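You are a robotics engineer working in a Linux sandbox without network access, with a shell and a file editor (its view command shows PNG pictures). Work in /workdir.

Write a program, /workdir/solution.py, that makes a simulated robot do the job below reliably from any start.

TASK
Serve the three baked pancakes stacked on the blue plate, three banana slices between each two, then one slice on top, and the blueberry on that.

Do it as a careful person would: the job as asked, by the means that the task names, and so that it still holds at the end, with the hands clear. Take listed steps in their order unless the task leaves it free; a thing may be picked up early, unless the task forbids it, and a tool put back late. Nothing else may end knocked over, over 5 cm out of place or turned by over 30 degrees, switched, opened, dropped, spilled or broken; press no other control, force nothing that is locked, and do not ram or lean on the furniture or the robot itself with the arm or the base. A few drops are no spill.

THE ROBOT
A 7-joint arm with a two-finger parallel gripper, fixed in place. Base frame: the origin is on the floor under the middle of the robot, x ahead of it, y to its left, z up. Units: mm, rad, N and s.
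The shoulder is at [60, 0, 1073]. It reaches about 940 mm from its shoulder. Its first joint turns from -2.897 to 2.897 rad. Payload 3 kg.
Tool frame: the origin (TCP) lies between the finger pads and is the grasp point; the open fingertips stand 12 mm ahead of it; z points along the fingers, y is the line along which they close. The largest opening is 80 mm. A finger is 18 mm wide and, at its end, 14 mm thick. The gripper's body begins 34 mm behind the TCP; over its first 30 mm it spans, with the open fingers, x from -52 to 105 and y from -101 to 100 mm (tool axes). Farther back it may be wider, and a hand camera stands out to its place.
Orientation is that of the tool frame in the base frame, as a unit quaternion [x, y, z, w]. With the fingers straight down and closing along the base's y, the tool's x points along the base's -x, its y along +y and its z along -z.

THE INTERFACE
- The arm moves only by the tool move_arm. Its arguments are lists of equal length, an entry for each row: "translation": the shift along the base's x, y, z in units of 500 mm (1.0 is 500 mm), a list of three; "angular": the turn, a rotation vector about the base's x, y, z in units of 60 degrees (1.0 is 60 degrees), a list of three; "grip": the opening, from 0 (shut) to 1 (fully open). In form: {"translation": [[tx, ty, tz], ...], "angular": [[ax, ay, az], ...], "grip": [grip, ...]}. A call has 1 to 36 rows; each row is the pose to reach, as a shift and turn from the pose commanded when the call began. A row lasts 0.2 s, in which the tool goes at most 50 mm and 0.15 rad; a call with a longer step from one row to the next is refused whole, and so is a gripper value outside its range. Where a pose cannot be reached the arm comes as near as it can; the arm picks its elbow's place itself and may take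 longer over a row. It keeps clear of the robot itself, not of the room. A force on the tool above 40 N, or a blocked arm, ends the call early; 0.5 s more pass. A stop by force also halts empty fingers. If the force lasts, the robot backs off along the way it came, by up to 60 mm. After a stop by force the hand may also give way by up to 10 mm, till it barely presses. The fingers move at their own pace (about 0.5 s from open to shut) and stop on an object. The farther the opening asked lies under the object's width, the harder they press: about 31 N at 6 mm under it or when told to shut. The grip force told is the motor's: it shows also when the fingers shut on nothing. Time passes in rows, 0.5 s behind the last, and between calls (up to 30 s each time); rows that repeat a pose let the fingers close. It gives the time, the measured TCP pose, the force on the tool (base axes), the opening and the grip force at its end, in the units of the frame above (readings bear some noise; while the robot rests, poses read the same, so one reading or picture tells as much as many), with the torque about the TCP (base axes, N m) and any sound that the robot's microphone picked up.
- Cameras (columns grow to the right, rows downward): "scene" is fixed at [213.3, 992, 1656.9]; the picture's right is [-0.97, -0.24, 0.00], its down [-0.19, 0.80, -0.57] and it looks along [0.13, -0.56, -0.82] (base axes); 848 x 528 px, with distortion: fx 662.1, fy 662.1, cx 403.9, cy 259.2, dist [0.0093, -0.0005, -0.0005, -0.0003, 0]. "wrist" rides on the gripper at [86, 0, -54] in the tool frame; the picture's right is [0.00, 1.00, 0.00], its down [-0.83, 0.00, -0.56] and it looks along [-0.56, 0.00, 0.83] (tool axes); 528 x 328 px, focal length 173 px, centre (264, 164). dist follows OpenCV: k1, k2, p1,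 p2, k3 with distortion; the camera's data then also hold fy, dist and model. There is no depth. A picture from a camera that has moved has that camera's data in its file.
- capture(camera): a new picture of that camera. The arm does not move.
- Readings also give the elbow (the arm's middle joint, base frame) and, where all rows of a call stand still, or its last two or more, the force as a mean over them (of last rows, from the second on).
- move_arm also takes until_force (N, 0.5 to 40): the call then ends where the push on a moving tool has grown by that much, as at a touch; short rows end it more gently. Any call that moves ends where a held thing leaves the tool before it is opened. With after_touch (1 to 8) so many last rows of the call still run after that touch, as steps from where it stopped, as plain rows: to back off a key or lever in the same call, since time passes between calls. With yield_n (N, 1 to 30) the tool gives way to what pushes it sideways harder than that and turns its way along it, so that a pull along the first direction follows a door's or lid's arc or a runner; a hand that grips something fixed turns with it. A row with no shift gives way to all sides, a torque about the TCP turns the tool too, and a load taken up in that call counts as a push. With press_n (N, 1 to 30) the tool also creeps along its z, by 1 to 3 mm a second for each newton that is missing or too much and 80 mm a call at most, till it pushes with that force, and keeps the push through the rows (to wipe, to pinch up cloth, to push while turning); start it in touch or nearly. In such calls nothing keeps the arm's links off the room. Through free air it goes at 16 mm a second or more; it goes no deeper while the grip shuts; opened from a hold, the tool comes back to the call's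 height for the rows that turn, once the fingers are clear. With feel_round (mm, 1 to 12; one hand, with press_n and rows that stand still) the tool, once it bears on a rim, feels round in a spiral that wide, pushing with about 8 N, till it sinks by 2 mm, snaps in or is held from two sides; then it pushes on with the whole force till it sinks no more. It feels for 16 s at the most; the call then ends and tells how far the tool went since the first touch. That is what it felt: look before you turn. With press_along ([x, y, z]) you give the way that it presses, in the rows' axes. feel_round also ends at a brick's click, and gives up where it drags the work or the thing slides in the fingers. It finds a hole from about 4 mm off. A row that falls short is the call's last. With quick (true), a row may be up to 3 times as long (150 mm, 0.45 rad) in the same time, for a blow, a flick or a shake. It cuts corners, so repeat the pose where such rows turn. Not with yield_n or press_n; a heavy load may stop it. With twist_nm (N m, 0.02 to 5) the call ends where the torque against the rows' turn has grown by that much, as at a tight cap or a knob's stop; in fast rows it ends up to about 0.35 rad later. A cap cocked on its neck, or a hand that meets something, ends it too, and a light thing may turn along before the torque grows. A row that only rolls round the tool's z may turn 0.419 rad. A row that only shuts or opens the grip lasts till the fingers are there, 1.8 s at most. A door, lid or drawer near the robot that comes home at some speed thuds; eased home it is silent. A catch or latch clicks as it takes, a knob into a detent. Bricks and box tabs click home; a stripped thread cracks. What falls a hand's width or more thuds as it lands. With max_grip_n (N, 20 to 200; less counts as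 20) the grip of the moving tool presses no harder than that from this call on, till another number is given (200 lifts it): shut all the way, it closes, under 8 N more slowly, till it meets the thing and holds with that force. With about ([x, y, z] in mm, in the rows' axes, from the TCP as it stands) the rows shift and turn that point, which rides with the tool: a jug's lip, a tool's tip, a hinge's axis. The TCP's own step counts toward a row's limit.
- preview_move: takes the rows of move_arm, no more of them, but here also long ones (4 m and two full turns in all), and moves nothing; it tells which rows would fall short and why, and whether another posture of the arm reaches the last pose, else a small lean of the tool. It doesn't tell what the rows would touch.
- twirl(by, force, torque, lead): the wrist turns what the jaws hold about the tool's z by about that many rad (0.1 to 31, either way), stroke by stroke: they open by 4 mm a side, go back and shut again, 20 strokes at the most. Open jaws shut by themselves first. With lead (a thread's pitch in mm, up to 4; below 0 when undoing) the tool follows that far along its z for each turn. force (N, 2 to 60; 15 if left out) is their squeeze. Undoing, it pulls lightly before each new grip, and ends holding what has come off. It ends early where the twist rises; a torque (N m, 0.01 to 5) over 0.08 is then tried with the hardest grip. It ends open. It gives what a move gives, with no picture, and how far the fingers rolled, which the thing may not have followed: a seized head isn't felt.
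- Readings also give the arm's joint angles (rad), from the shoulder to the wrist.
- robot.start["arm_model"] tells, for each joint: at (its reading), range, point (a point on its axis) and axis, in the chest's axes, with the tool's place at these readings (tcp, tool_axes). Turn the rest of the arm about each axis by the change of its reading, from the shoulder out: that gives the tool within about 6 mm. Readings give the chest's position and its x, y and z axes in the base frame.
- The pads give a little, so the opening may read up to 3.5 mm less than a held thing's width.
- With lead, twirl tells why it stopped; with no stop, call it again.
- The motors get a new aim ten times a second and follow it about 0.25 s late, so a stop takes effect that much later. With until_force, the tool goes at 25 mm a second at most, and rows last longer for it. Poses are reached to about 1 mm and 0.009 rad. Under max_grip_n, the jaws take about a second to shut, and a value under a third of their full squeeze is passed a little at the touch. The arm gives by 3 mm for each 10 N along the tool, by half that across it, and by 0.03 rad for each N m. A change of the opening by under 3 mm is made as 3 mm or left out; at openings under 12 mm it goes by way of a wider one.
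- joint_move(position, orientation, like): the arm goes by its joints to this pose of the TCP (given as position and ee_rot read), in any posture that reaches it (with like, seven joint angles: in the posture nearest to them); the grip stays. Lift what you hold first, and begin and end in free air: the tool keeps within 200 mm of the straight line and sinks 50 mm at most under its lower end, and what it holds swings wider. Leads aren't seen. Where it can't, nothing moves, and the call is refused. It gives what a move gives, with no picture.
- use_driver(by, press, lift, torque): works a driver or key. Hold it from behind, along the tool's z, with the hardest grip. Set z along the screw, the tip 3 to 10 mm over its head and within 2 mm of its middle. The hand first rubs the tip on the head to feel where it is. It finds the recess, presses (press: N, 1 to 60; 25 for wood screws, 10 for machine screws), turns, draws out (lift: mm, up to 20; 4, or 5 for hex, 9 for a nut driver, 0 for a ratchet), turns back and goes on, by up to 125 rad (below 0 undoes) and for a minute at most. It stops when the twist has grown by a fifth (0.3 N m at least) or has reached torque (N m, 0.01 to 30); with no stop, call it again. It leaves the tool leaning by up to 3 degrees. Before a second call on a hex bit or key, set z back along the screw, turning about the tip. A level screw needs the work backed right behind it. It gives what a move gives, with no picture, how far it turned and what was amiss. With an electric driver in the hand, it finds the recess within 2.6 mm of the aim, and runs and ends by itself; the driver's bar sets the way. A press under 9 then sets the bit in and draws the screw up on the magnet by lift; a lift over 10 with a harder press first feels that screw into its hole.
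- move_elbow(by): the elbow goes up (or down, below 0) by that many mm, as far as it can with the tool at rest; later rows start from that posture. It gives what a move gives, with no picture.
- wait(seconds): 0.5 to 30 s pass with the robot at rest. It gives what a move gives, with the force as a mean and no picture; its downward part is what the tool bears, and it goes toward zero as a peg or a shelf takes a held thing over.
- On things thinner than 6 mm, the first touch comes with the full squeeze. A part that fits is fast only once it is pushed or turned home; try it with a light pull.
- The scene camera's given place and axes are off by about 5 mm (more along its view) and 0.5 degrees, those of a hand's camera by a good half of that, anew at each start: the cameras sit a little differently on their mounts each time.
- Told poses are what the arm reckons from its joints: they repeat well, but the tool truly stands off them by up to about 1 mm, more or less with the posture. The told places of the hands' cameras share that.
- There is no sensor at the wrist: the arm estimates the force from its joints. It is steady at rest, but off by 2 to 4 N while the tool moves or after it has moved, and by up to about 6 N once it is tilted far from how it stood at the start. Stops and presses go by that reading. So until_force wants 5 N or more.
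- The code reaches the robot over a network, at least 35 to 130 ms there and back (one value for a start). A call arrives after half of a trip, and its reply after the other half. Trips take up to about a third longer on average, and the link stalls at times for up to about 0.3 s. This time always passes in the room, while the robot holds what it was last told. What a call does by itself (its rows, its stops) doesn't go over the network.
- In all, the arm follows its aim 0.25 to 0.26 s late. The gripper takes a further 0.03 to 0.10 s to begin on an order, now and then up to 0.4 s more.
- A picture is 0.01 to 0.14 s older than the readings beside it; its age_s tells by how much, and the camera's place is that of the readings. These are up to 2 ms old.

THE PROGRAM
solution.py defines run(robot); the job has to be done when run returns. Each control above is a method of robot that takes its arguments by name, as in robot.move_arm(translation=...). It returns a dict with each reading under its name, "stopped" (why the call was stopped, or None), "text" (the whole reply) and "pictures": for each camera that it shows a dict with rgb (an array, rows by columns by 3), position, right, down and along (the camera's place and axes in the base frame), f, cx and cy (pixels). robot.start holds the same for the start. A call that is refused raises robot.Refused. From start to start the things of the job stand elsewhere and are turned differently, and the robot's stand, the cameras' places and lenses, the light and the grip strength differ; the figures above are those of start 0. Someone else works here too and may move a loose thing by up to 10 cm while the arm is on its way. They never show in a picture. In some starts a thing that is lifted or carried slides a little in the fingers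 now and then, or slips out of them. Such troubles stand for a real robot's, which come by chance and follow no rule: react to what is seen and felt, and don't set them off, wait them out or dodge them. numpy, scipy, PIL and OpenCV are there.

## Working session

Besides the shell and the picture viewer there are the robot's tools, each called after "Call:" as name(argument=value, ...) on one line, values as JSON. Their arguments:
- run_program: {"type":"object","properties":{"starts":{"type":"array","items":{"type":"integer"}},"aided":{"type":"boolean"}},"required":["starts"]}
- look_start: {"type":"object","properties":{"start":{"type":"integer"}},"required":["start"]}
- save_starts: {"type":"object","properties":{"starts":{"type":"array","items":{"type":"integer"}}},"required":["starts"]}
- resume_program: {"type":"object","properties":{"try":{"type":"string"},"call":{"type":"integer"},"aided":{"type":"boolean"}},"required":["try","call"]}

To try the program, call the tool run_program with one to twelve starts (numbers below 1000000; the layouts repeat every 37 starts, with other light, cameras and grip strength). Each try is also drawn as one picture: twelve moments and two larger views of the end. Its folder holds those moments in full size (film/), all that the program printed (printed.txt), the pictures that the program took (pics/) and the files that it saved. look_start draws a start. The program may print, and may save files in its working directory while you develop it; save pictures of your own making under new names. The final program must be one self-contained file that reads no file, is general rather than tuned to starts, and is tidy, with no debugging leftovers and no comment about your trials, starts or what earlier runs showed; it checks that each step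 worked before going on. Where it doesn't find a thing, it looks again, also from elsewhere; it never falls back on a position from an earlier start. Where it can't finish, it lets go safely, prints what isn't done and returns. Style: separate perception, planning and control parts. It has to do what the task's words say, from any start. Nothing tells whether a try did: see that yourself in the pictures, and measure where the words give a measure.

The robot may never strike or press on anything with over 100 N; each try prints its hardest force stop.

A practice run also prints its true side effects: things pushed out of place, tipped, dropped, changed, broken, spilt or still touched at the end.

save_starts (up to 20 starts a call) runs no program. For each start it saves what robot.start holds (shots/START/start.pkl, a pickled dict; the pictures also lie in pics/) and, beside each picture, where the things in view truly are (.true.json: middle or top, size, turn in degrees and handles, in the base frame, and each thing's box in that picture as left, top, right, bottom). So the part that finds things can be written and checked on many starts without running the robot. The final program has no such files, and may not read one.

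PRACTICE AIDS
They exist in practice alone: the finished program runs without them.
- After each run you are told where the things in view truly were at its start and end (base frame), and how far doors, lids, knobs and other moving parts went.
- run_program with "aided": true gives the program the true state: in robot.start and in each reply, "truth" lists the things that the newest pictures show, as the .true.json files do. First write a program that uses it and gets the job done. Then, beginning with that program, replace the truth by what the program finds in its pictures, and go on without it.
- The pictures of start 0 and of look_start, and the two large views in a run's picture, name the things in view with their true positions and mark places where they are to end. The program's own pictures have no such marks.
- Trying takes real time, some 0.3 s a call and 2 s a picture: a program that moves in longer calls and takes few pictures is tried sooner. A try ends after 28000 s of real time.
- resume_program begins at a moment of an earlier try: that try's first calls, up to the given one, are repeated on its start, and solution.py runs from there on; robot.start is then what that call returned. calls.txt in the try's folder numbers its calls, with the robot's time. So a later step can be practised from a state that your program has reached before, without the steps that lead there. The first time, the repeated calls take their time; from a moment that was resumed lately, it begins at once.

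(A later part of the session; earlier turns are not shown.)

Call:
run_program(starts=[37034,37071,37101,37139,37177,37215,37253,37291,37329,37405,37443,37481])

```text
start 37034: the program ran to its end; ended at 351 s after 290 calls; force stops 0; side effects: none; picture: runs/055_start37034/film.png
truly, at the start (base frame, mm): baked pancake middle [131.0, 740.0, 821.0], turned -54.0 degrees; baked pancake middle [194.0, 652.0, 821.0], turned 16.0 degrees; baked pancake middle [299.0, 719.0, 821.0], turned 86.0 degrees; banana slice middle [525.0, 299.0, 779.0], turned -57.0 degrees; banana slice middle [561.0, 243.0, 779.0], turned -26.0 degrees; banana slice middle [597.0, 187.0, 779.0], turned 5.0 degrees; banana slice middle [584.0, 336.0, 779.0], turned 36.0 degrees; banana slice middle [620.0, 281.0, 779.0], turned 67.0 degrees; banana slice middle [656.0, 225.0, 779.0], turned 98.0 degrees; banana slice middle [695.0, 290.0, 779.0], turned 129.0 degrees; blueberry middle [658.0, 347.0, 778.0], turned -57.0 degrees; blue plate middle [428.0, 501.0, 770.0], turned -69.0 degrees; pancake rack middle [222.0, 739.0, 787.0], turned -54.0 degrees; fruit board middle [620.0, 281.0, 766.0], turned -57.0 degrees
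truly, at the end (base frame, mm): baked pancake middle [427.0, 499.0, 799.0], turned -125.0 degrees; baked pancake middle [429.0, 497.0, 826.0], turned -54.0 degrees; baked pancake middle [427.0, 501.0, 772.0], turned 98.0 degrees; banana slice middle [433.0, 531.0, 786.0], turned 58.0 degrees; banana slice middle [429.0, 497.0, 840.0], turned 130.0 degrees; banana slice middle [433.0, 530.0, 813.0], turned 156.0 degrees; blueberry middle [429.0, 496.0, 854.0], turned -35.0 degrees; blue plate middle [428.0, 501.0, 770.0], turned -69.0 degrees; pancake rack middle [222.0, 739.0, 787.0], turned -54.0 degrees; fruit board middle [620.0, 281.0, 766.0], turned -57.0 degrees
Done: three pancakes, three slices between each two, and a slice and the berry on top.

start 37071: the program ran to its end; ended at 364 s after 289 calls; force stops 0; side effects: none; picture: runs/055_start37071/film.png
truly, at the start (base frame, mm): baked pancake middle [131.0, 739.0, 821.0], turned -54.0 degrees; baked pancake middle [194.0, 652.0, 821.0], turned 16.0 degrees; baked pancake middle [299.0, 719.0, 821.0], turned 86.0 degrees; banana slice middle [526.0, 298.0, 779.0], turned -57.0 degrees; banana slice middle [561.0, 243.0, 779.0], turned -26.0 degrees; banana slice middle [597.0, 187.0, 779.0], turned 5.0 degrees; banana slice middle [585.0, 336.0, 779.0], turned 36.0 degrees; banana slice middle [620.0, 280.0, 779.0], turned 67.0 degrees; banana slice middle [656.0, 225.0, 779.0], turned 98.0 degrees; banana slice middle [695.0, 289.0, 779.0], turned 129.0 degrees; blueberry middle [659.0, 347.0, 778.0], turned -57.0 degrees; blue plate middle [428.0, 501.0, 770.0], turned -69.0 degrees; pancake rack middle [222.0, 739.0, 787.0], turned -54.0 degrees
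truly, at the end (base frame, mm): baked pancake middle [420.0, 506.0, 826.0], turned -114.0 degrees; baked pancake middle [423.0, 505.0, 799.0], turned -54.0 degrees; baked pancake middle [425.0, 503.0, 772.0], turned 99.0 degrees; banana slice middle [451.0, 485.0, 786.0], turned -9.0 degrees; banana slice middle [451.0, 491.0, 813.0], turned 91.0 degrees; banana slice middle [421.0, 506.0, 840.0], turned 131.0 degrees; blueberry middle [421.0, 506.0, 854.0], turned -34.0 degrees; blue plate middle [428.0, 501.0, 770.0], turned -69.0 degrees; pancake rack middle [222.0, 739.0, 787.0], turned -54.0 degrees; fruit board middle [620.0, 280.0, 766.0], turned -57.0 degrees
Done: three pancakes, three slices between each two, and a slice and the berry on top.

start 37101: the program ran to its end; ended at 389 s after 312 calls; force stops 0; side effects: none; picture: runs/055_start37101/film.png
truly, at the start (base frame, mm): baked pancake middle [106.0, 660.0, 821.0], turned -39.0 degrees; baked pancake middle [190.0, 592.0, 821.0], turned 31.0 degrees; baked pancake middle [275.0, 682.0, 821.0], turned 101.0 degrees; banana slice middle [515.0, 252.0, 779.0], turned -39.0 degrees; banana slice middle [567.0, 210.0, 779.0], turned -8.0 degrees; banana slice middle [618.0, 169.0, 779.0], turned 23.0 degrees; banana slice middle [559.0, 306.0, 779.0], turned 54.0 degrees; banana slice middle [610.0, 265.0, 779.0], turned 85.0 degrees; banana slice middle [662.0, 223.0, 779.0], turned 116.0 degrees; banana slice middle [679.0, 297.0, 779.0], turned 147.0 degrees; blueberry middle [626.0, 340.0, 778.0], turned -39.0 degrees; blue plate middle [450.0, 487.0, 770.0], turned -39.0 degrees; fruit board middle [610.0, 265.0, 766.0], turned -39.0 degrees
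truly, at the end (base frame, mm): baked pancake middle [446.0, 481.0, 826.0], turned -119.0 degrees; baked pancake middle [450.0, 481.0, 799.0], turned -44.0 degrees; baked pancake middle [453.0, 481.0, 772.0], turned 112.0 degrees; banana slice middle [466.0, 509.0, 786.0], turned 59.0 degrees; banana slice middle [459.0, 512.0, 813.0], turned 97.0 degrees; banana slice middle [449.0, 482.0, 840.0], turned 163.0 degrees; banana slice middle [477.0, 461.0, 813.0], turned 170.0 degrees; blueberry middle [450.0, 482.0, 854.0], turned -17.0 degrees; blue plate middle [452.0, 486.0, 770.0], turned -39.0 degrees; pancake rack middle [197.0, 684.0, 787.0], turned -39.0 degrees; fruit board middle [610.0, 265.0, 766.0], turned -39.0 degrees
At 159 s: the pancake is not where it was expected. Looking again.
At 177 s: the pancake is not where it was expected. Looking again.
Done: three pancakes, three slices between each two, and a slice and the berry on top.

start 37139: the program ran to its end; ended at 360 s after 288 calls; force stops 0; side effects: none; picture: runs/055_start37139/film.png
truly, at the start (base frame, mm): baked pancake middle [63.0, 691.0, 821.0], turned -19.0 degrees; baked pancake middle [165.0, 655.0, 821.0], turned 51.0 degrees; baked pancake middle [214.0, 770.0, 821.0], turned 121.0 degrees; banana slice middle [492.0, 396.0, 779.0], turned -40.0 degrees; banana slice middle [542.0, 354.0, 779.0], turned -9.0 degrees; banana slice middle [593.0, 311.0, 779.0], turned 22.0 degrees; banana slice middle [537.0, 450.0, 779.0], turned 53.0 degrees; banana slice middle [587.0, 407.0, 779.0], turned 84.0 degrees; banana slice middle [638.0, 365.0, 779.0], turned 115.0 degrees; banana slice middle [656.0, 438.0, 779.0], turned 146.0 degrees; blueberry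 middle [604.0, 482.0, 778.0], turned -40.0 degrees; blue plate middle [354.0, 561.0, 770.0], turned -57.0 degrees; fruit board middle [587.0, 407.0, 766.0], turned -40.0 degrees
truly, at the end (base frame, mm): baked pancake middle [354.0, 558.0, 772.0], turned -78.0 degrees; baked pancake middle [355.0, 559.0, 799.0], turned 14.0 degrees; baked pancake middle [356.0, 559.0, 826.0], turned 113.0 degrees; banana slice middle [384.0, 573.0, 813.0], turned 49.0 degrees; banana slice middle [387.0, 559.0, 786.0], turned 69.0 degrees; banana slice middle [356.0, 558.0, 840.0], turned 145.0 degrees; blueberry middle [356.0, 559.0, 854.0], turned -19.0 degrees; blue plate middle [354.0, 561.0, 770.0], turned -57.0 degrees; pancake rack middle [139.0, 743.0, 787.0], turned -19.0 degrees; fruit board middle [587.0, 407.0, 766.0], turned -40.0 degrees
Done: three pancakes, three slices between each two, and a slice and the berry on top.

start 37177: the program ran to its end; ended at 368 s after 295 calls; force stops 0; side effects: none; picture: runs/055_start37177/film.png
truly, at the start (base frame, mm): baked pancake middle [145.0, 825.0, 821.0], turned -41.0 degrees; baked pancake middle [227.0, 755.0, 821.0], turned 29.0 degrees; baked pancake middle [314.0, 843.0, 821.0], turned 99.0 degrees; banana slice middle [427.0, 309.0, 779.0], turned -22.0 degrees; banana slice middle [488.0, 284.0, 779.0], turned 9.0 degrees; banana slice middle [550.0, 259.0, 779.0], turned 40.0 degrees; banana slice middle [453.0, 374.0, 779.0], turned 71.0 degrees; banana slice middle [515.0, 349.0, 779.0], turned 102.0 degrees; banana slice middle [576.0, 324.0, 779.0], turned 133.0 degrees; banana slice middle [571.0, 400.0, 779.0], turned 164.0 degrees; blueberry middle [508.0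, 425.0, 778.0], turned -22.0 degrees; blue plate middle [427.0, 666.0, 770.0], turned -151.0 degrees
truly, at the end (base frame, mm): baked pancake middle [429.0, 659.0, 826.0], turned -98.0 degrees; baked pancake middle [430.0, 661.0, 799.0], turned -17.0 degrees; baked pancake middle [431.0, 662.0, 772.0], turned 128.0 degrees; banana slice middle [413.0, 635.0, 813.0], turned 158.0 degrees; banana slice middle [430.0, 659.0, 840.0], turned 162.0 degrees; banana slice middle [413.0, 636.0, 786.0], turned -130.0 degrees; blueberry middle [431.0, 658.0, 854.0], turned -4.0 degrees; blue plate middle [428.0, 666.0, 770.0], turned -151.0 degrees; pancake rack middle [234.0, 846.0, 787.0], turned -41.0 degrees; fruit board middle [515.0, 349.0, 766.0], turned -22.0 degrees
Done: three pancakes, three slices between each two, and a slice and the berry on top.

start 37215: the program ran to its end; ended at 356 s after 294 calls; force stops 0; side effects: none; picture: runs/055_start37215/film.png
truly, at the start (base frame, mm): baked pancake middle [159.0, 672.0, 821.0], turned -51.0 degrees; baked pancake middle [227.0, 588.0, 821.0], turned 19.0 degrees; baked pancake middle [328.0, 660.0, 821.0], turned 89.0 degrees; banana slice middle [571.0, 239.0, 779.0], turned -33.0 degrees; banana slice middle [626.0, 204.0, 779.0], turned -2.0 degrees; banana slice middle [682.0, 168.0, 779.0], turned 29.0 degrees; banana slice middle [609.0, 298.0, 779.0], turned 60.0 degrees; banana slice middle [664.0, 262.0, 779.0], turned 91.0 degrees; banana slice middle [720.0, 226.0, 779.0], turned 122.0 degrees; banana slice middle [729.0, 301.0, 779.0], turned 153.0 degrees; blueberry middle [672.0, 338.0, 778.0], turned -33.0 degrees; blue plate middle [570.0, 529.0, 770.0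], turned -136.0 degrees
truly, at the end (base frame, mm): baked pancake middle [650.0, 573.0, 826.0], turned -105.0 degrees; baked pancake middle [653.0, 573.0, 799.0], turned -26.0 degrees; baked pancake middle [654.0, 573.0, 772.0], turned 54.0 degrees; banana slice middle [684.0, 564.0, 813.0], turned 59.0 degrees; banana slice middle [650.0, 574.0, 840.0], turned 118.0 degrees; banana slice middle [686.0, 564.0, 786.0], turned 118.0 degrees; blueberry middle [650.0, 575.0, 854.0], turned 27.0 degrees; blue plate middle [655.0, 571.0, 770.0], turned -136.0 degrees; fruit board middle [664.0, 262.0, 766.0], turned -33.0 degrees; pancake rack middle [251.0, 677.0, 787.0], turned -51.0 degrees
Done: three pancakes, three slices between each two, and a slice and the berry on top.

start 37253: the program ran to its end; ended at 367 s after 286 calls; force stops 0; side effects: none; picture: runs/055_start37253/film.png
truly, at the start (base frame, mm): baked pancake middle [80.0, 704.0, 821.0], turned -24.0 degrees; baked pancake middle [179.0, 660.0, 821.0], turned 46.0 degrees; baked pancake middle [237.0, 769.0, 821.0], turned 116.0 degrees; banana slice middle [584.0, 439.0, 779.0], turned -67.0 degrees; banana slice middle [609.0, 378.0, 779.0], turned -36.0 degrees; banana slice middle [635.0, 318.0, 779.0], turned -5.0 degrees; banana slice middle [648.0, 466.0, 779.0], turned 26.0 degrees; banana slice middle [674.0, 406.0, 779.0], turned 57.0 degrees; banana slice middle [700.0, 345.0, 779.0], turned 88.0 degrees; banana slice middle [749.0, 402.0, 779.0], turned 119.0 degrees; blueberry middle [723.0, 464.0, 778.0], turned -67.0 degrees; blue plate middle [371.0, 558.0, 770.0], turned -42.0 degrees; fruit board middle [674.0, 406.0, 766.0], turned -67.0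 degrees
truly, at the end (base frame, mm): baked pancake middle [371.0, 556.0, 799.0], turned -39.0 degrees; baked pancake middle [372.0, 558.0, 772.0], turned -19.0 degrees; baked pancake middle [373.0, 555.0, 826.0], turned 111.0 degrees; banana slice middle [394.0, 581.0, 786.0], turned -11.0 degrees; banana slice middle [400.0, 571.0, 813.0], turned 116.0 degrees; banana slice middle [373.0, 557.0, 840.0], turned 134.0 degrees; blueberry middle [373.0, 558.0, 854.0], turned -71.0 degrees; blue plate middle [371.0, 558.0, 770.0], turned -42.0 degrees; pancake rack middle [160.0, 749.0, 787.0], turned -24.0 degrees
Done: three pancakes, three slices between each two, and a slice and the berry on top.

start 37291: the program ran to its end; ended at 338 s after 287 calls; force stops 0; side effects: none; picture: runs/055_start37291/film.png
truly, at the start (base frame, mm): baked pancake middle [65.0, 742.0, 821.0], turned -65.0 degrees; baked pancake middle [111.0, 644.0, 821.0], turned 5.0 degrees; baked pancake middle [226.0, 690.0, 821.0], turned 75.0 degrees; banana slice middle [506.0, 426.0, 779.0], turned -63.0 degrees; banana slice middle [536.0, 368.0, 779.0], turned -32.0 degrees; banana slice middle [566.0, 309.0, 779.0], turned -1.0 degrees; banana slice middle [568.0, 458.0, 779.0], turned 30.0 degrees; banana slice middle [598.0, 399.0, 779.0], turned 61.0 degrees; banana slice middle [628.0, 341.0, 779.0], turned 92.0 degrees; banana slice middle [674.0, 401.0, 779.0], turned 123.0 degrees; blueberry middle [643.0, 461.0, 778.0], turned -63.0 degrees; blue plate middle [402.0, 607.0, 770.0], turned -44.0 degrees; fruit board middle [598.0, 399.0, 766.0], turned -63.0 degrees
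truly, at the end (base frame, mm): baked pancake middle [402.0, 607.0, 799.0], turned -98.0 degrees; baked pancake middle [404.0, 607.0, 826.0], turned -39.0 degrees; baked pancake middle [399.0, 608.0, 772.0], turned 115.0 degrees; banana slice middle [432.0, 602.0, 786.0], turned -48.0 degrees; banana slice middle [400.0, 638.0, 813.0], turned 29.0 degrees; banana slice middle [391.0, 638.0, 786.0], turned 50.0 degrees; banana slice middle [403.0, 607.0, 840.0], turned 121.0 degrees; blueberry middle [403.0, 607.0, 854.0], turned -41.0 degrees; blue plate middle [402.0, 607.0, 770.0], turned -44.0 degrees; pancake rack middle [155.0, 724.0, 787.0], turned -65.0 degrees; fruit board middle [598.0, 399.0, 766.0], turned -63.0 degrees
Done: three pancakes, three slices between each two, and a slice and the berry on top.

start 37329: the program ran to its end; ended at 343 s after 293 calls; force stops 0; side effects: none; picture: runs/055_start37329/film.png
truly, at the start (base frame, mm): baked pancake middle [67.0, 753.0, 821.0], turned -38.0 degrees; baked pancake middle [152.0, 687.0, 821.0], turned 32.0 degrees; baked pancake middle [234.0, 781.0, 821.0], turned 102.0 degrees; banana slice middle [420.0, 337.0, 779.0], turned -66.0 degrees; banana slice middle [447.0, 276.0, 779.0], turned -35.0 degrees; banana slice middle [474.0, 216.0, 779.0], turned -4.0 degrees; banana slice middle [484.0, 365.0, 779.0], turned 27.0 degrees; banana slice middle [511.0, 305.0, 779.0], turned 58.0 degrees; banana slice middle [538.0, 245.0, 779.0], turned 89.0 degrees; banana slice middle [587.0, 303.0, 779.0], turned 120.0 degrees; blueberry middle [559.0, 365.0, 778.0], turned -66.0 degrees; blue plate middle [316.0, 527.0, 770.0], turned -41.0 degrees; fruit board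 middle [511.0, 305.0, 766.0], turned -66.0 degrees; pancake rack middle [155.0, 779.0, 787.0], turned -38.0 degrees
truly, at the end (base frame, mm): baked pancake middle [316.0, 524.0, 826.0], turned -111.0 degrees; baked pancake middle [317.0, 523.0, 799.0], turned -44.0 degrees; baked pancake middle [317.0, 525.0, 772.0], turned 137.0 degrees; banana slice middle [322.0, 555.0, 786.0], turned 81.0 degrees; banana slice middle [345.0, 509.0, 813.0], turned 129.0 degrees; banana slice middle [315.0, 524.0, 840.0], turned -174.0 degrees; blueberry middle [314.0, 525.0, 854.0], turned -37.0 degrees; blue plate middle [316.0, 527.0, 770.0], turned -41.0 degrees; pancake rack middle [155.0, 779.0, 787.0], turned -38.0 degrees; fruit board middle [511.0, 305.0, 766.0], turned -66.0 degrees
Done: three pancakes, three slices between each two, and a slice and the berry on top.

start 37405: the program ran to its end; ended at 342 s after 287 calls; force stops 0; side effects: none; picture: runs/055_start37405/film.png
truly, at the start (base frame, mm): baked pancake middle [165.0, 724.0, 821.0], turned -50.0 degrees; baked pancake middle [234.0, 641.0, 821.0], turned 20.0 degrees; baked pancake middle [335.0, 713.0, 821.0], turned 90.0 degrees; banana slice middle [561.0, 419.0, 779.0], turned -71.0 degrees; banana slice middle [582.0, 356.0, 779.0], turned -40.0 degrees; banana slice middle [603.0, 294.0, 779.0], turned -9.0 degrees; banana slice middle [628.0, 441.0, 779.0], turned 22.0 degrees; banana slice middle [649.0, 379.0, 779.0], turned 53.0 degrees; banana slice middle [670.0, 316.0, 779.0], turned 84.0 degrees; banana slice middle [724.0, 369.0, 779.0], turned 115.0 degrees; blueberry middle [702.0, 433.0, 778.0], turned -71.0 degrees; blue plate middle [433.0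, 560.0, 770.0], turned -49.0 degrees; pancake rack middle [256.0, 729.0, 787.0], turned -50.0 degrees
truly, at the end (base frame, mm): baked pancake middle [433.0, 559.0, 826.0], turned -117.0 degrees; baked pancake middle [432.0, 561.0, 799.0], turned -2.0 degrees; baked pancake middle [431.0, 561.0, 772.0], turned 109.0 degrees; banana slice middle [432.0, 593.0, 813.0], turned 20.0 degrees; banana slice middle [414.0, 588.0, 786.0], turned 43.0 degrees; banana slice middle [434.0, 559.0, 840.0], turned 142.0 degrees; blueberry middle [434.0, 559.0, 854.0], turned -48.0 degrees; blue plate middle [433.0, 560.0, 770.0], turned -49.0 degrees; pancake rack middle [256.0, 729.0, 787.0], turned -50.0 degrees; fruit board middle [649.0, 379.0, 766.0], turned -71.0 degrees
Done: three pancakes, three slices between each two, and a slice and the berry on top.

start 37443: the program ran to its end; ended at 343 s after 290 calls; force stops 0; side effects: none; picture: runs/055_start37443/film.png
truly, at the start (base frame, mm): baked pancake middle [91.0, 721.0, 821.0], turned -57.0 degrees; baked pancake middle [150.0, 631.0, 821.0], turned 13.0 degrees; baked pancake middle [258.0, 692.0, 821.0], turned 83.0 degrees; banana slice middle [598.0, 417.0, 779.0], turned -41.0 degrees; banana slice middle [648.0, 374.0, 779.0], turned -10.0 degrees; banana slice middle [697.0, 331.0, 779.0], turned 21.0 degrees; banana slice middle [644.0, 470.0, 779.0], turned 52.0 degrees; banana slice middle [694.0, 427.0, 779.0], turned 83.0 degrees; banana slice middle [743.0, 383.0, 779.0], turned 114.0 degrees; banana slice middle [763.0, 456.0, 779.0], turned 145.0 degrees; blueberry middle [712.0, 501.0, 778.0], turned -41.0 degrees; blue plate middle [415.0, 564.0, 770.0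], turned -25.0 degrees; pancake rack middle [182.0, 716.0, 787.0], turned -57.0 degrees
truly, at the end (base frame, mm): baked pancake middle [416.0, 564.0, 826.0], turned -110.0 degrees; baked pancake middle [416.0, 564.0, 799.0], turned -40.0 degrees; baked pancake middle [415.0, 565.0, 772.0], turned 90.0 degrees; banana slice middle [413.0, 596.0, 786.0], turned 69.0 degrees; banana slice middle [416.0, 564.0, 840.0], turned 142.0 degrees; banana slice middle [414.0, 596.0, 813.0], turned 126.0 degrees; blueberry middle [416.0, 564.0, 854.0], turned -51.0 degrees; blue plate middle [415.0, 564.0, 770.0], turned -25.0 degrees; pancake rack middle [182.0, 716.0, 787.0], turned -57.0 degrees; fruit board middle [694.0, 427.0, 766.0], turned -41.0 degrees
Done: three pancakes, three slices between each two, and a slice and the berry on top.

start 37481: the program ran to its end; ended at 357 s after 293 calls; force stops 0; side effects: none; picture: runs/055_start37481/film.png
truly, at the start (base frame, mm): baked pancake middle [189.0, 703.0, 821.0], turned -43.0 degrees; baked pancake middle [268.0, 629.0, 821.0], turned 27.0 degrees; baked pancake middle [358.0, 715.0, 821.0], turned 97.0 degrees; banana slice middle [630.0, 414.0, 779.0], turned -71.0 degrees; banana slice middle [652.0, 351.0, 779.0], turned -40.0 degrees; banana slice middle [673.0, 289.0, 779.0], turned -9.0 degrees; banana slice middle [697.0, 436.0, 779.0], turned 22.0 degrees; banana slice middle [718.0, 374.0, 779.0], turned 53.0 degrees; banana slice middle [739.0, 311.0, 779.0], turned 84.0 degrees; banana slice middle [793.0, 364.0, 779.0], turned 115.0 degrees; blueberry middle [771.0, 429.0, 778.0], turned -71.0 degrees; blue plate middle [491.0, 566.0, 770.0], turned -28.0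 degrees; pancake rack middle [279.0, 720.0, 787.0], turned -43.0 degrees
truly, at the end (base frame, mm): baked pancake middle [487.0, 568.0, 826.0], turned -109.0 degrees; baked pancake middle [489.0, 568.0, 799.0], turned -42.0 degrees; baked pancake middle [487.0, 569.0, 772.0], turned 96.0 degrees; banana slice middle [513.0, 551.0, 786.0], turned -56.0 degrees; banana slice middle [518.0, 554.0, 813.0], turned 74.0 degrees; banana slice middle [487.0, 569.0, 840.0], turned 127.0 degrees; blueberry middle [487.0, 568.0, 854.0], turned -79.0 degrees; blue plate middle [491.0, 566.0, 770.0], turned -28.0 degrees; pancake rack middle [279.0, 720.0, 787.0], turned -43.0 degrees; fruit board middle [718.0, 374.0, 766.0], turned -71.0 degrees
Done: three pancakes, three slices between each two, and a slice and the berry on top.
```

View /workdir/runs/055_start37101/film.png

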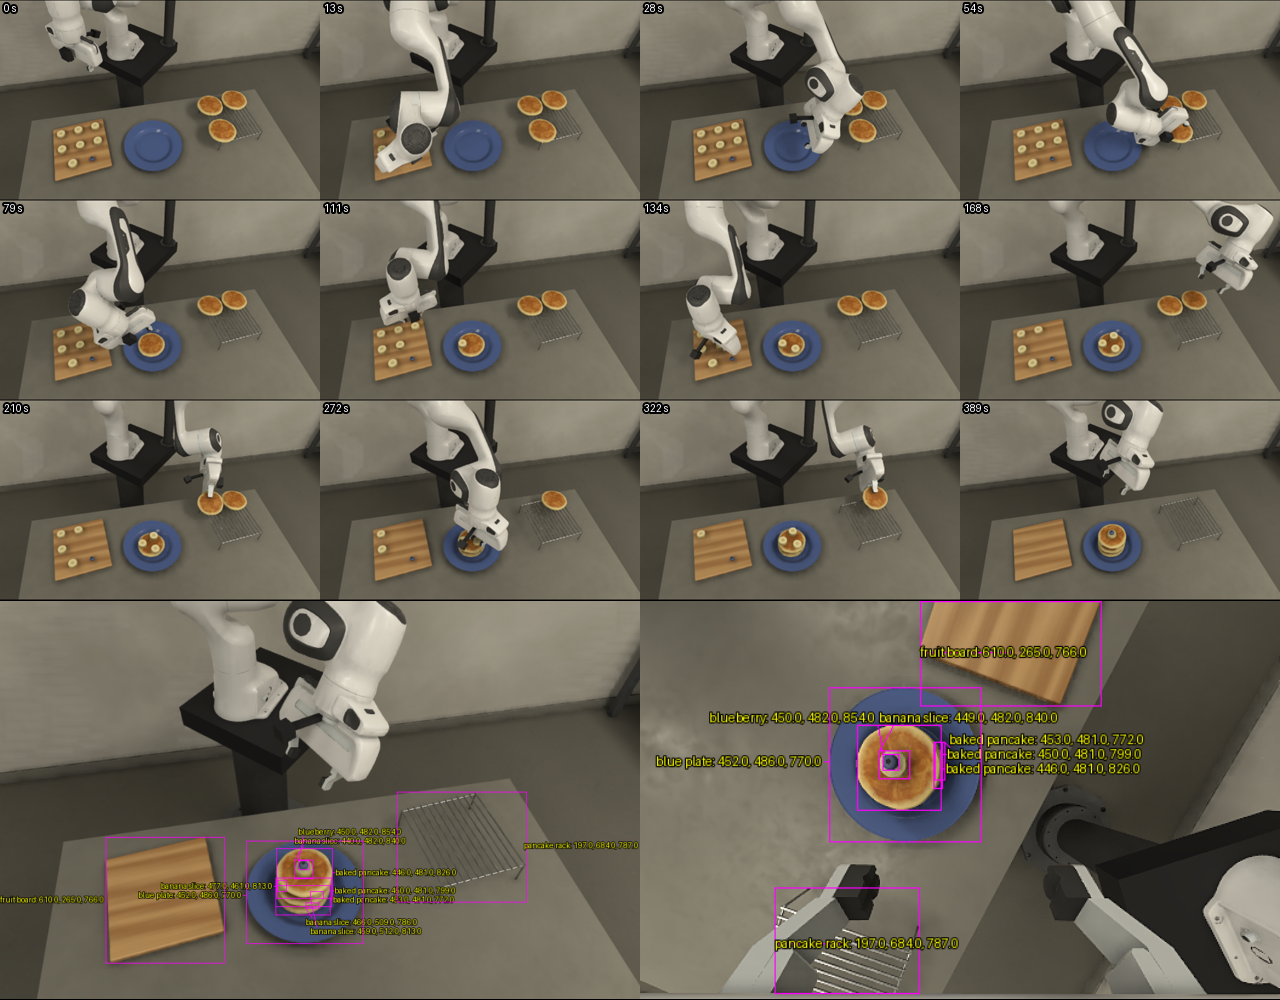

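View /workdir/runs/055_start37215/film.png

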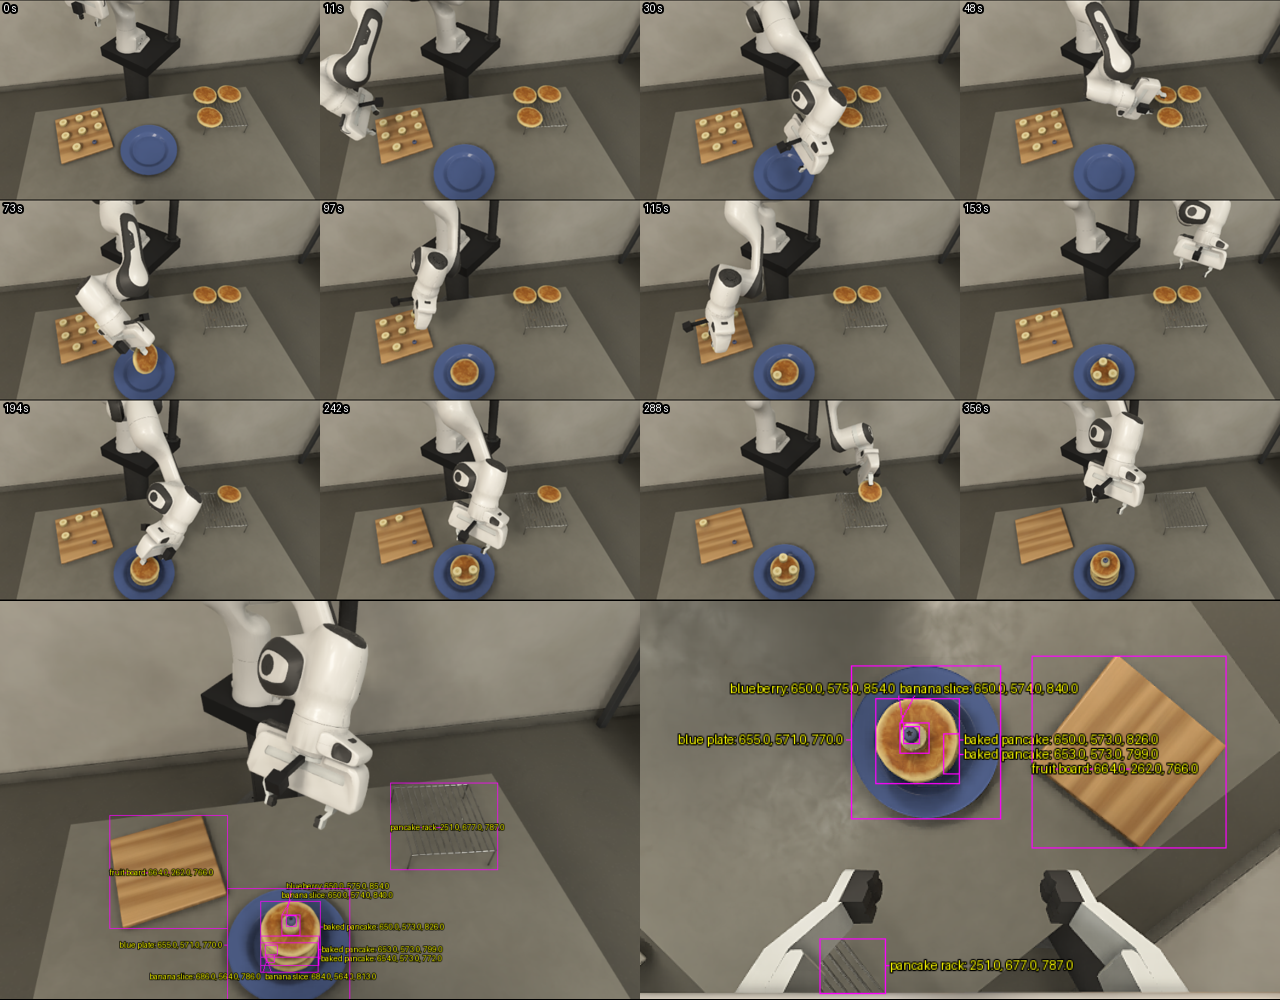

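```bash
cd /workdir && awk '{print}' runs/055_start37101/calls.txt | sed -n '105,160p' | cut -c1-170; ls runs/055_start37101/pics | grep png | tr '\n' ' '; cat dev/t28.py; cat dev/t27.py
```

```text
105 130.9 s capture
106 131.9 s move_arm
107 132.0 s capture
108 133.2 s move_arm
109 133.2 s capture
110 134.2 s move_arm
111 135.8 s move_arm
112 135.9 s capture
113 139.3 s move_arm
114 139.3 s capture
115 140.7 s move_arm
116 140.8 s capture
117 141.8 s move_arm
118 142.8 s move_arm
119 142.9 s preview_move
120 146.0 s move_arm
121 146.9 s move_elbow
122 147.0 s capture
123 147.2 s preview_move
124 150.4 s move_arm
125 151.3 s move_elbow
126 151.4 s capture
127 154.2 s preview_move
128 157.8 s move_arm
129 158.7 s move_elbow
130 158.8 s capture
131 159.9 s move_arm
132 160.1 s preview_move
133 163.8 s move_arm
134 164.7 s move_elbow
135 164.9 s capture
136 165.1 s preview_move
137 168.3 s move_arm
138 169.2 s move_elbow
139 169.3 s capture
140 172.3 s preview_move
141 175.9 s move_arm
142 176.7 s move_elbow
143 176.8 s capture
144 178.0 s move_arm
145 178.1 s preview_move
146 183.1 s move_arm
147 183.9 s move_elbow
148 184.0 s capture
149 184.3 s preview_move
150 187.3 s move_arm
151 188.1 s move_elbow
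152 188.2 s capture
153 191.2 s preview_move
154 197.0 s move_arm
155 197.9 s move_elbow
156 197.9 s capture
157 199.3 s move_arm
158 199.4 s capture
159 201.4 s move_arm
160 201.5 s capture
000_scene.png 000_wrist.png 001_scene.png 002_scene.png 006_wrist.png 011_wrist.png 016_wrist.png 021_wrist.png 025_wrist.png 030_wrist.png 031_scene.png 035_wrist.png 040_wrist.png 046_wrist.png 048_wrist.png 050_wrist.png 053_wrist.png 057_wrist.png 060_wrist.png 063_wrist.png 065_wrist.png 069_wrist.png 077_wrist.png 080_wrist.png 082_wrist.png 084_wrist.png 087_wrist.png 090_wrist.png 092_wrist.png 099_wrist.png 102_wrist.png 104_wrist.png 106_wrist.png 109_wrist.png 112_wrist.png 114_wrist.png 121_wrist.png 123_wrist.png 125_wrist.png 127_wrist.png 131_wrist.png 133_wrist.png 135_wrist.png 142_wrist.png 147_wrist.png 152_wrist.png 157_wrist.png 162_wrist.png 166_wrist.png 172_wrist.png 177_wrist.png 181_wrist.png 184_wrist.png 186_wrist.png 188_wrist.png 192_wrist.png 195_wrist.png 197_wrist.png 199_wrist.png 203_wrist.png 210_wrist.png 213_wrist.png 215_wrist.png 217_wrist.png 220_wrist.png 222_wrist.png 224_wrist.png 231_wrist.png 233_wrist.png 235_wrist.png 237_wrist.png 240_wrist.png 243_wrist.png 245_wrist.png 251_wrist.png 253_wrist.png 255_wrist.png 257_wrist.png 261_wrist.png 263_wrist.png 265_wrist.png 271_wrist.png 276_wrist.png 280_wrist.png 282_wrist.png 284_wrist.png 286_wrist.png 290_wrist.png 293_wrist.png 295_wrist.png 297_wrist.png 300_wrist.png 308_wrist.png 310_wrist.png 312_wrist.png 314_wrist.png 317_wrist.png 320_wrist.png 322_wrist.png 328_wrist.png 330_wrist.png 332_wrist.png 334_wrist.png 337_wrist.png 340_wrist.png 342_wrist.png 348_wrist.png import sys; sys.path.insert(0,'dev')
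from lib3 import *
import glob,re
np.set_printoptions(precision=0,suppress=True,linewidth=190)
r='/workdir/runs/053_start34'
T=[float(l.split()[1]) for l in open(r+'/calls.txt') if 'capture' in l]
F=sorted(glob.glob(r+'/pics/*.png')); F=[f for f in F if not os.path.basename(f).startswith('000')]
print(len(T),len(F)); grey=grey_of(dict(rgb=cv2.imread(r+'/pics/000_wrist.png')[:,:,::-1])); tiles=[]
for t,f in zip(T,F):
    if not(55<t<122) or 'wrist' not in f: continue
    d=json.load(open(f[:-4]+'.json')); d['rgb']=cv2.imread(f)[:,:,::-1]; v=View(d,grey)
    P=[sight(v,PLATE,g,12,1.0) for g in candidates(v,PLATE,np.array([410,525,779.]),120,0.3)[:1]]
    Q=find(v,PANCAKE,np.array([410,525,772.]),90,0.6,2.)
    print(t,os.path.basename(f),np.array(d['position']),[(p.middle[:2],round(p.matched,2)) for p in P],[q[:2] for q in Q])
    if 72<t<116:
        im=cv2.resize(d['rgb'][:,:,::-1],(316,196),interpolation=cv2.INTER_AREA); cv2.putText(im,'%.0f s'%t,(4,16),0,0.55,(0,255,255),1); tiles.append(im)
tiles=tiles[:8]; tiles+=[tiles[0]*0]*(-len(tiles)%4)
cv2.imwrite('/workdir/dev/b.png',np.vstack([np.hstack(tiles[i:i+4]) for i in range(0,len(tiles),4)]))
import cv2,json,glob,numpy as np,sys
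rows=[]
for r in sorted(glob.glob('/workdir/runs/%s_start*'%sys.argv[1])):
    F=sorted(glob.glob(r+'/pics/*_wrist.png')); tops=[]
    for f in F:
        d=json.load(open(f[:-4]+'.json')); im=cv2.imread(f); c=im[60:270,160:370].astype(int)
        blue=((c[...,0]-c[...,2])>25).mean()
        if d['along'][2]<-0.9 and blue>0.3: tops.append((f,im,d['position'][2]))
    pick=[tops[i] for i in(-8,-4,-1)] if len(tops)>=8 else tops[-3:]
    tiles=[cv2.resize(im[84:244,184:344],(128,128),interpolation=cv2.INTER_AREA) for f,im,z in pick]
    print(r[-7:],len(tops),[round(z) for f,im,z in pick])
    t=np.vstack(tiles); cv2.putText(t,r[-2:],(2,14),0,0.5,(0,255,255),1); rows.append(t)
cv2.imwrite('/workdir/dev/a.png',np.hstack(rows))
```

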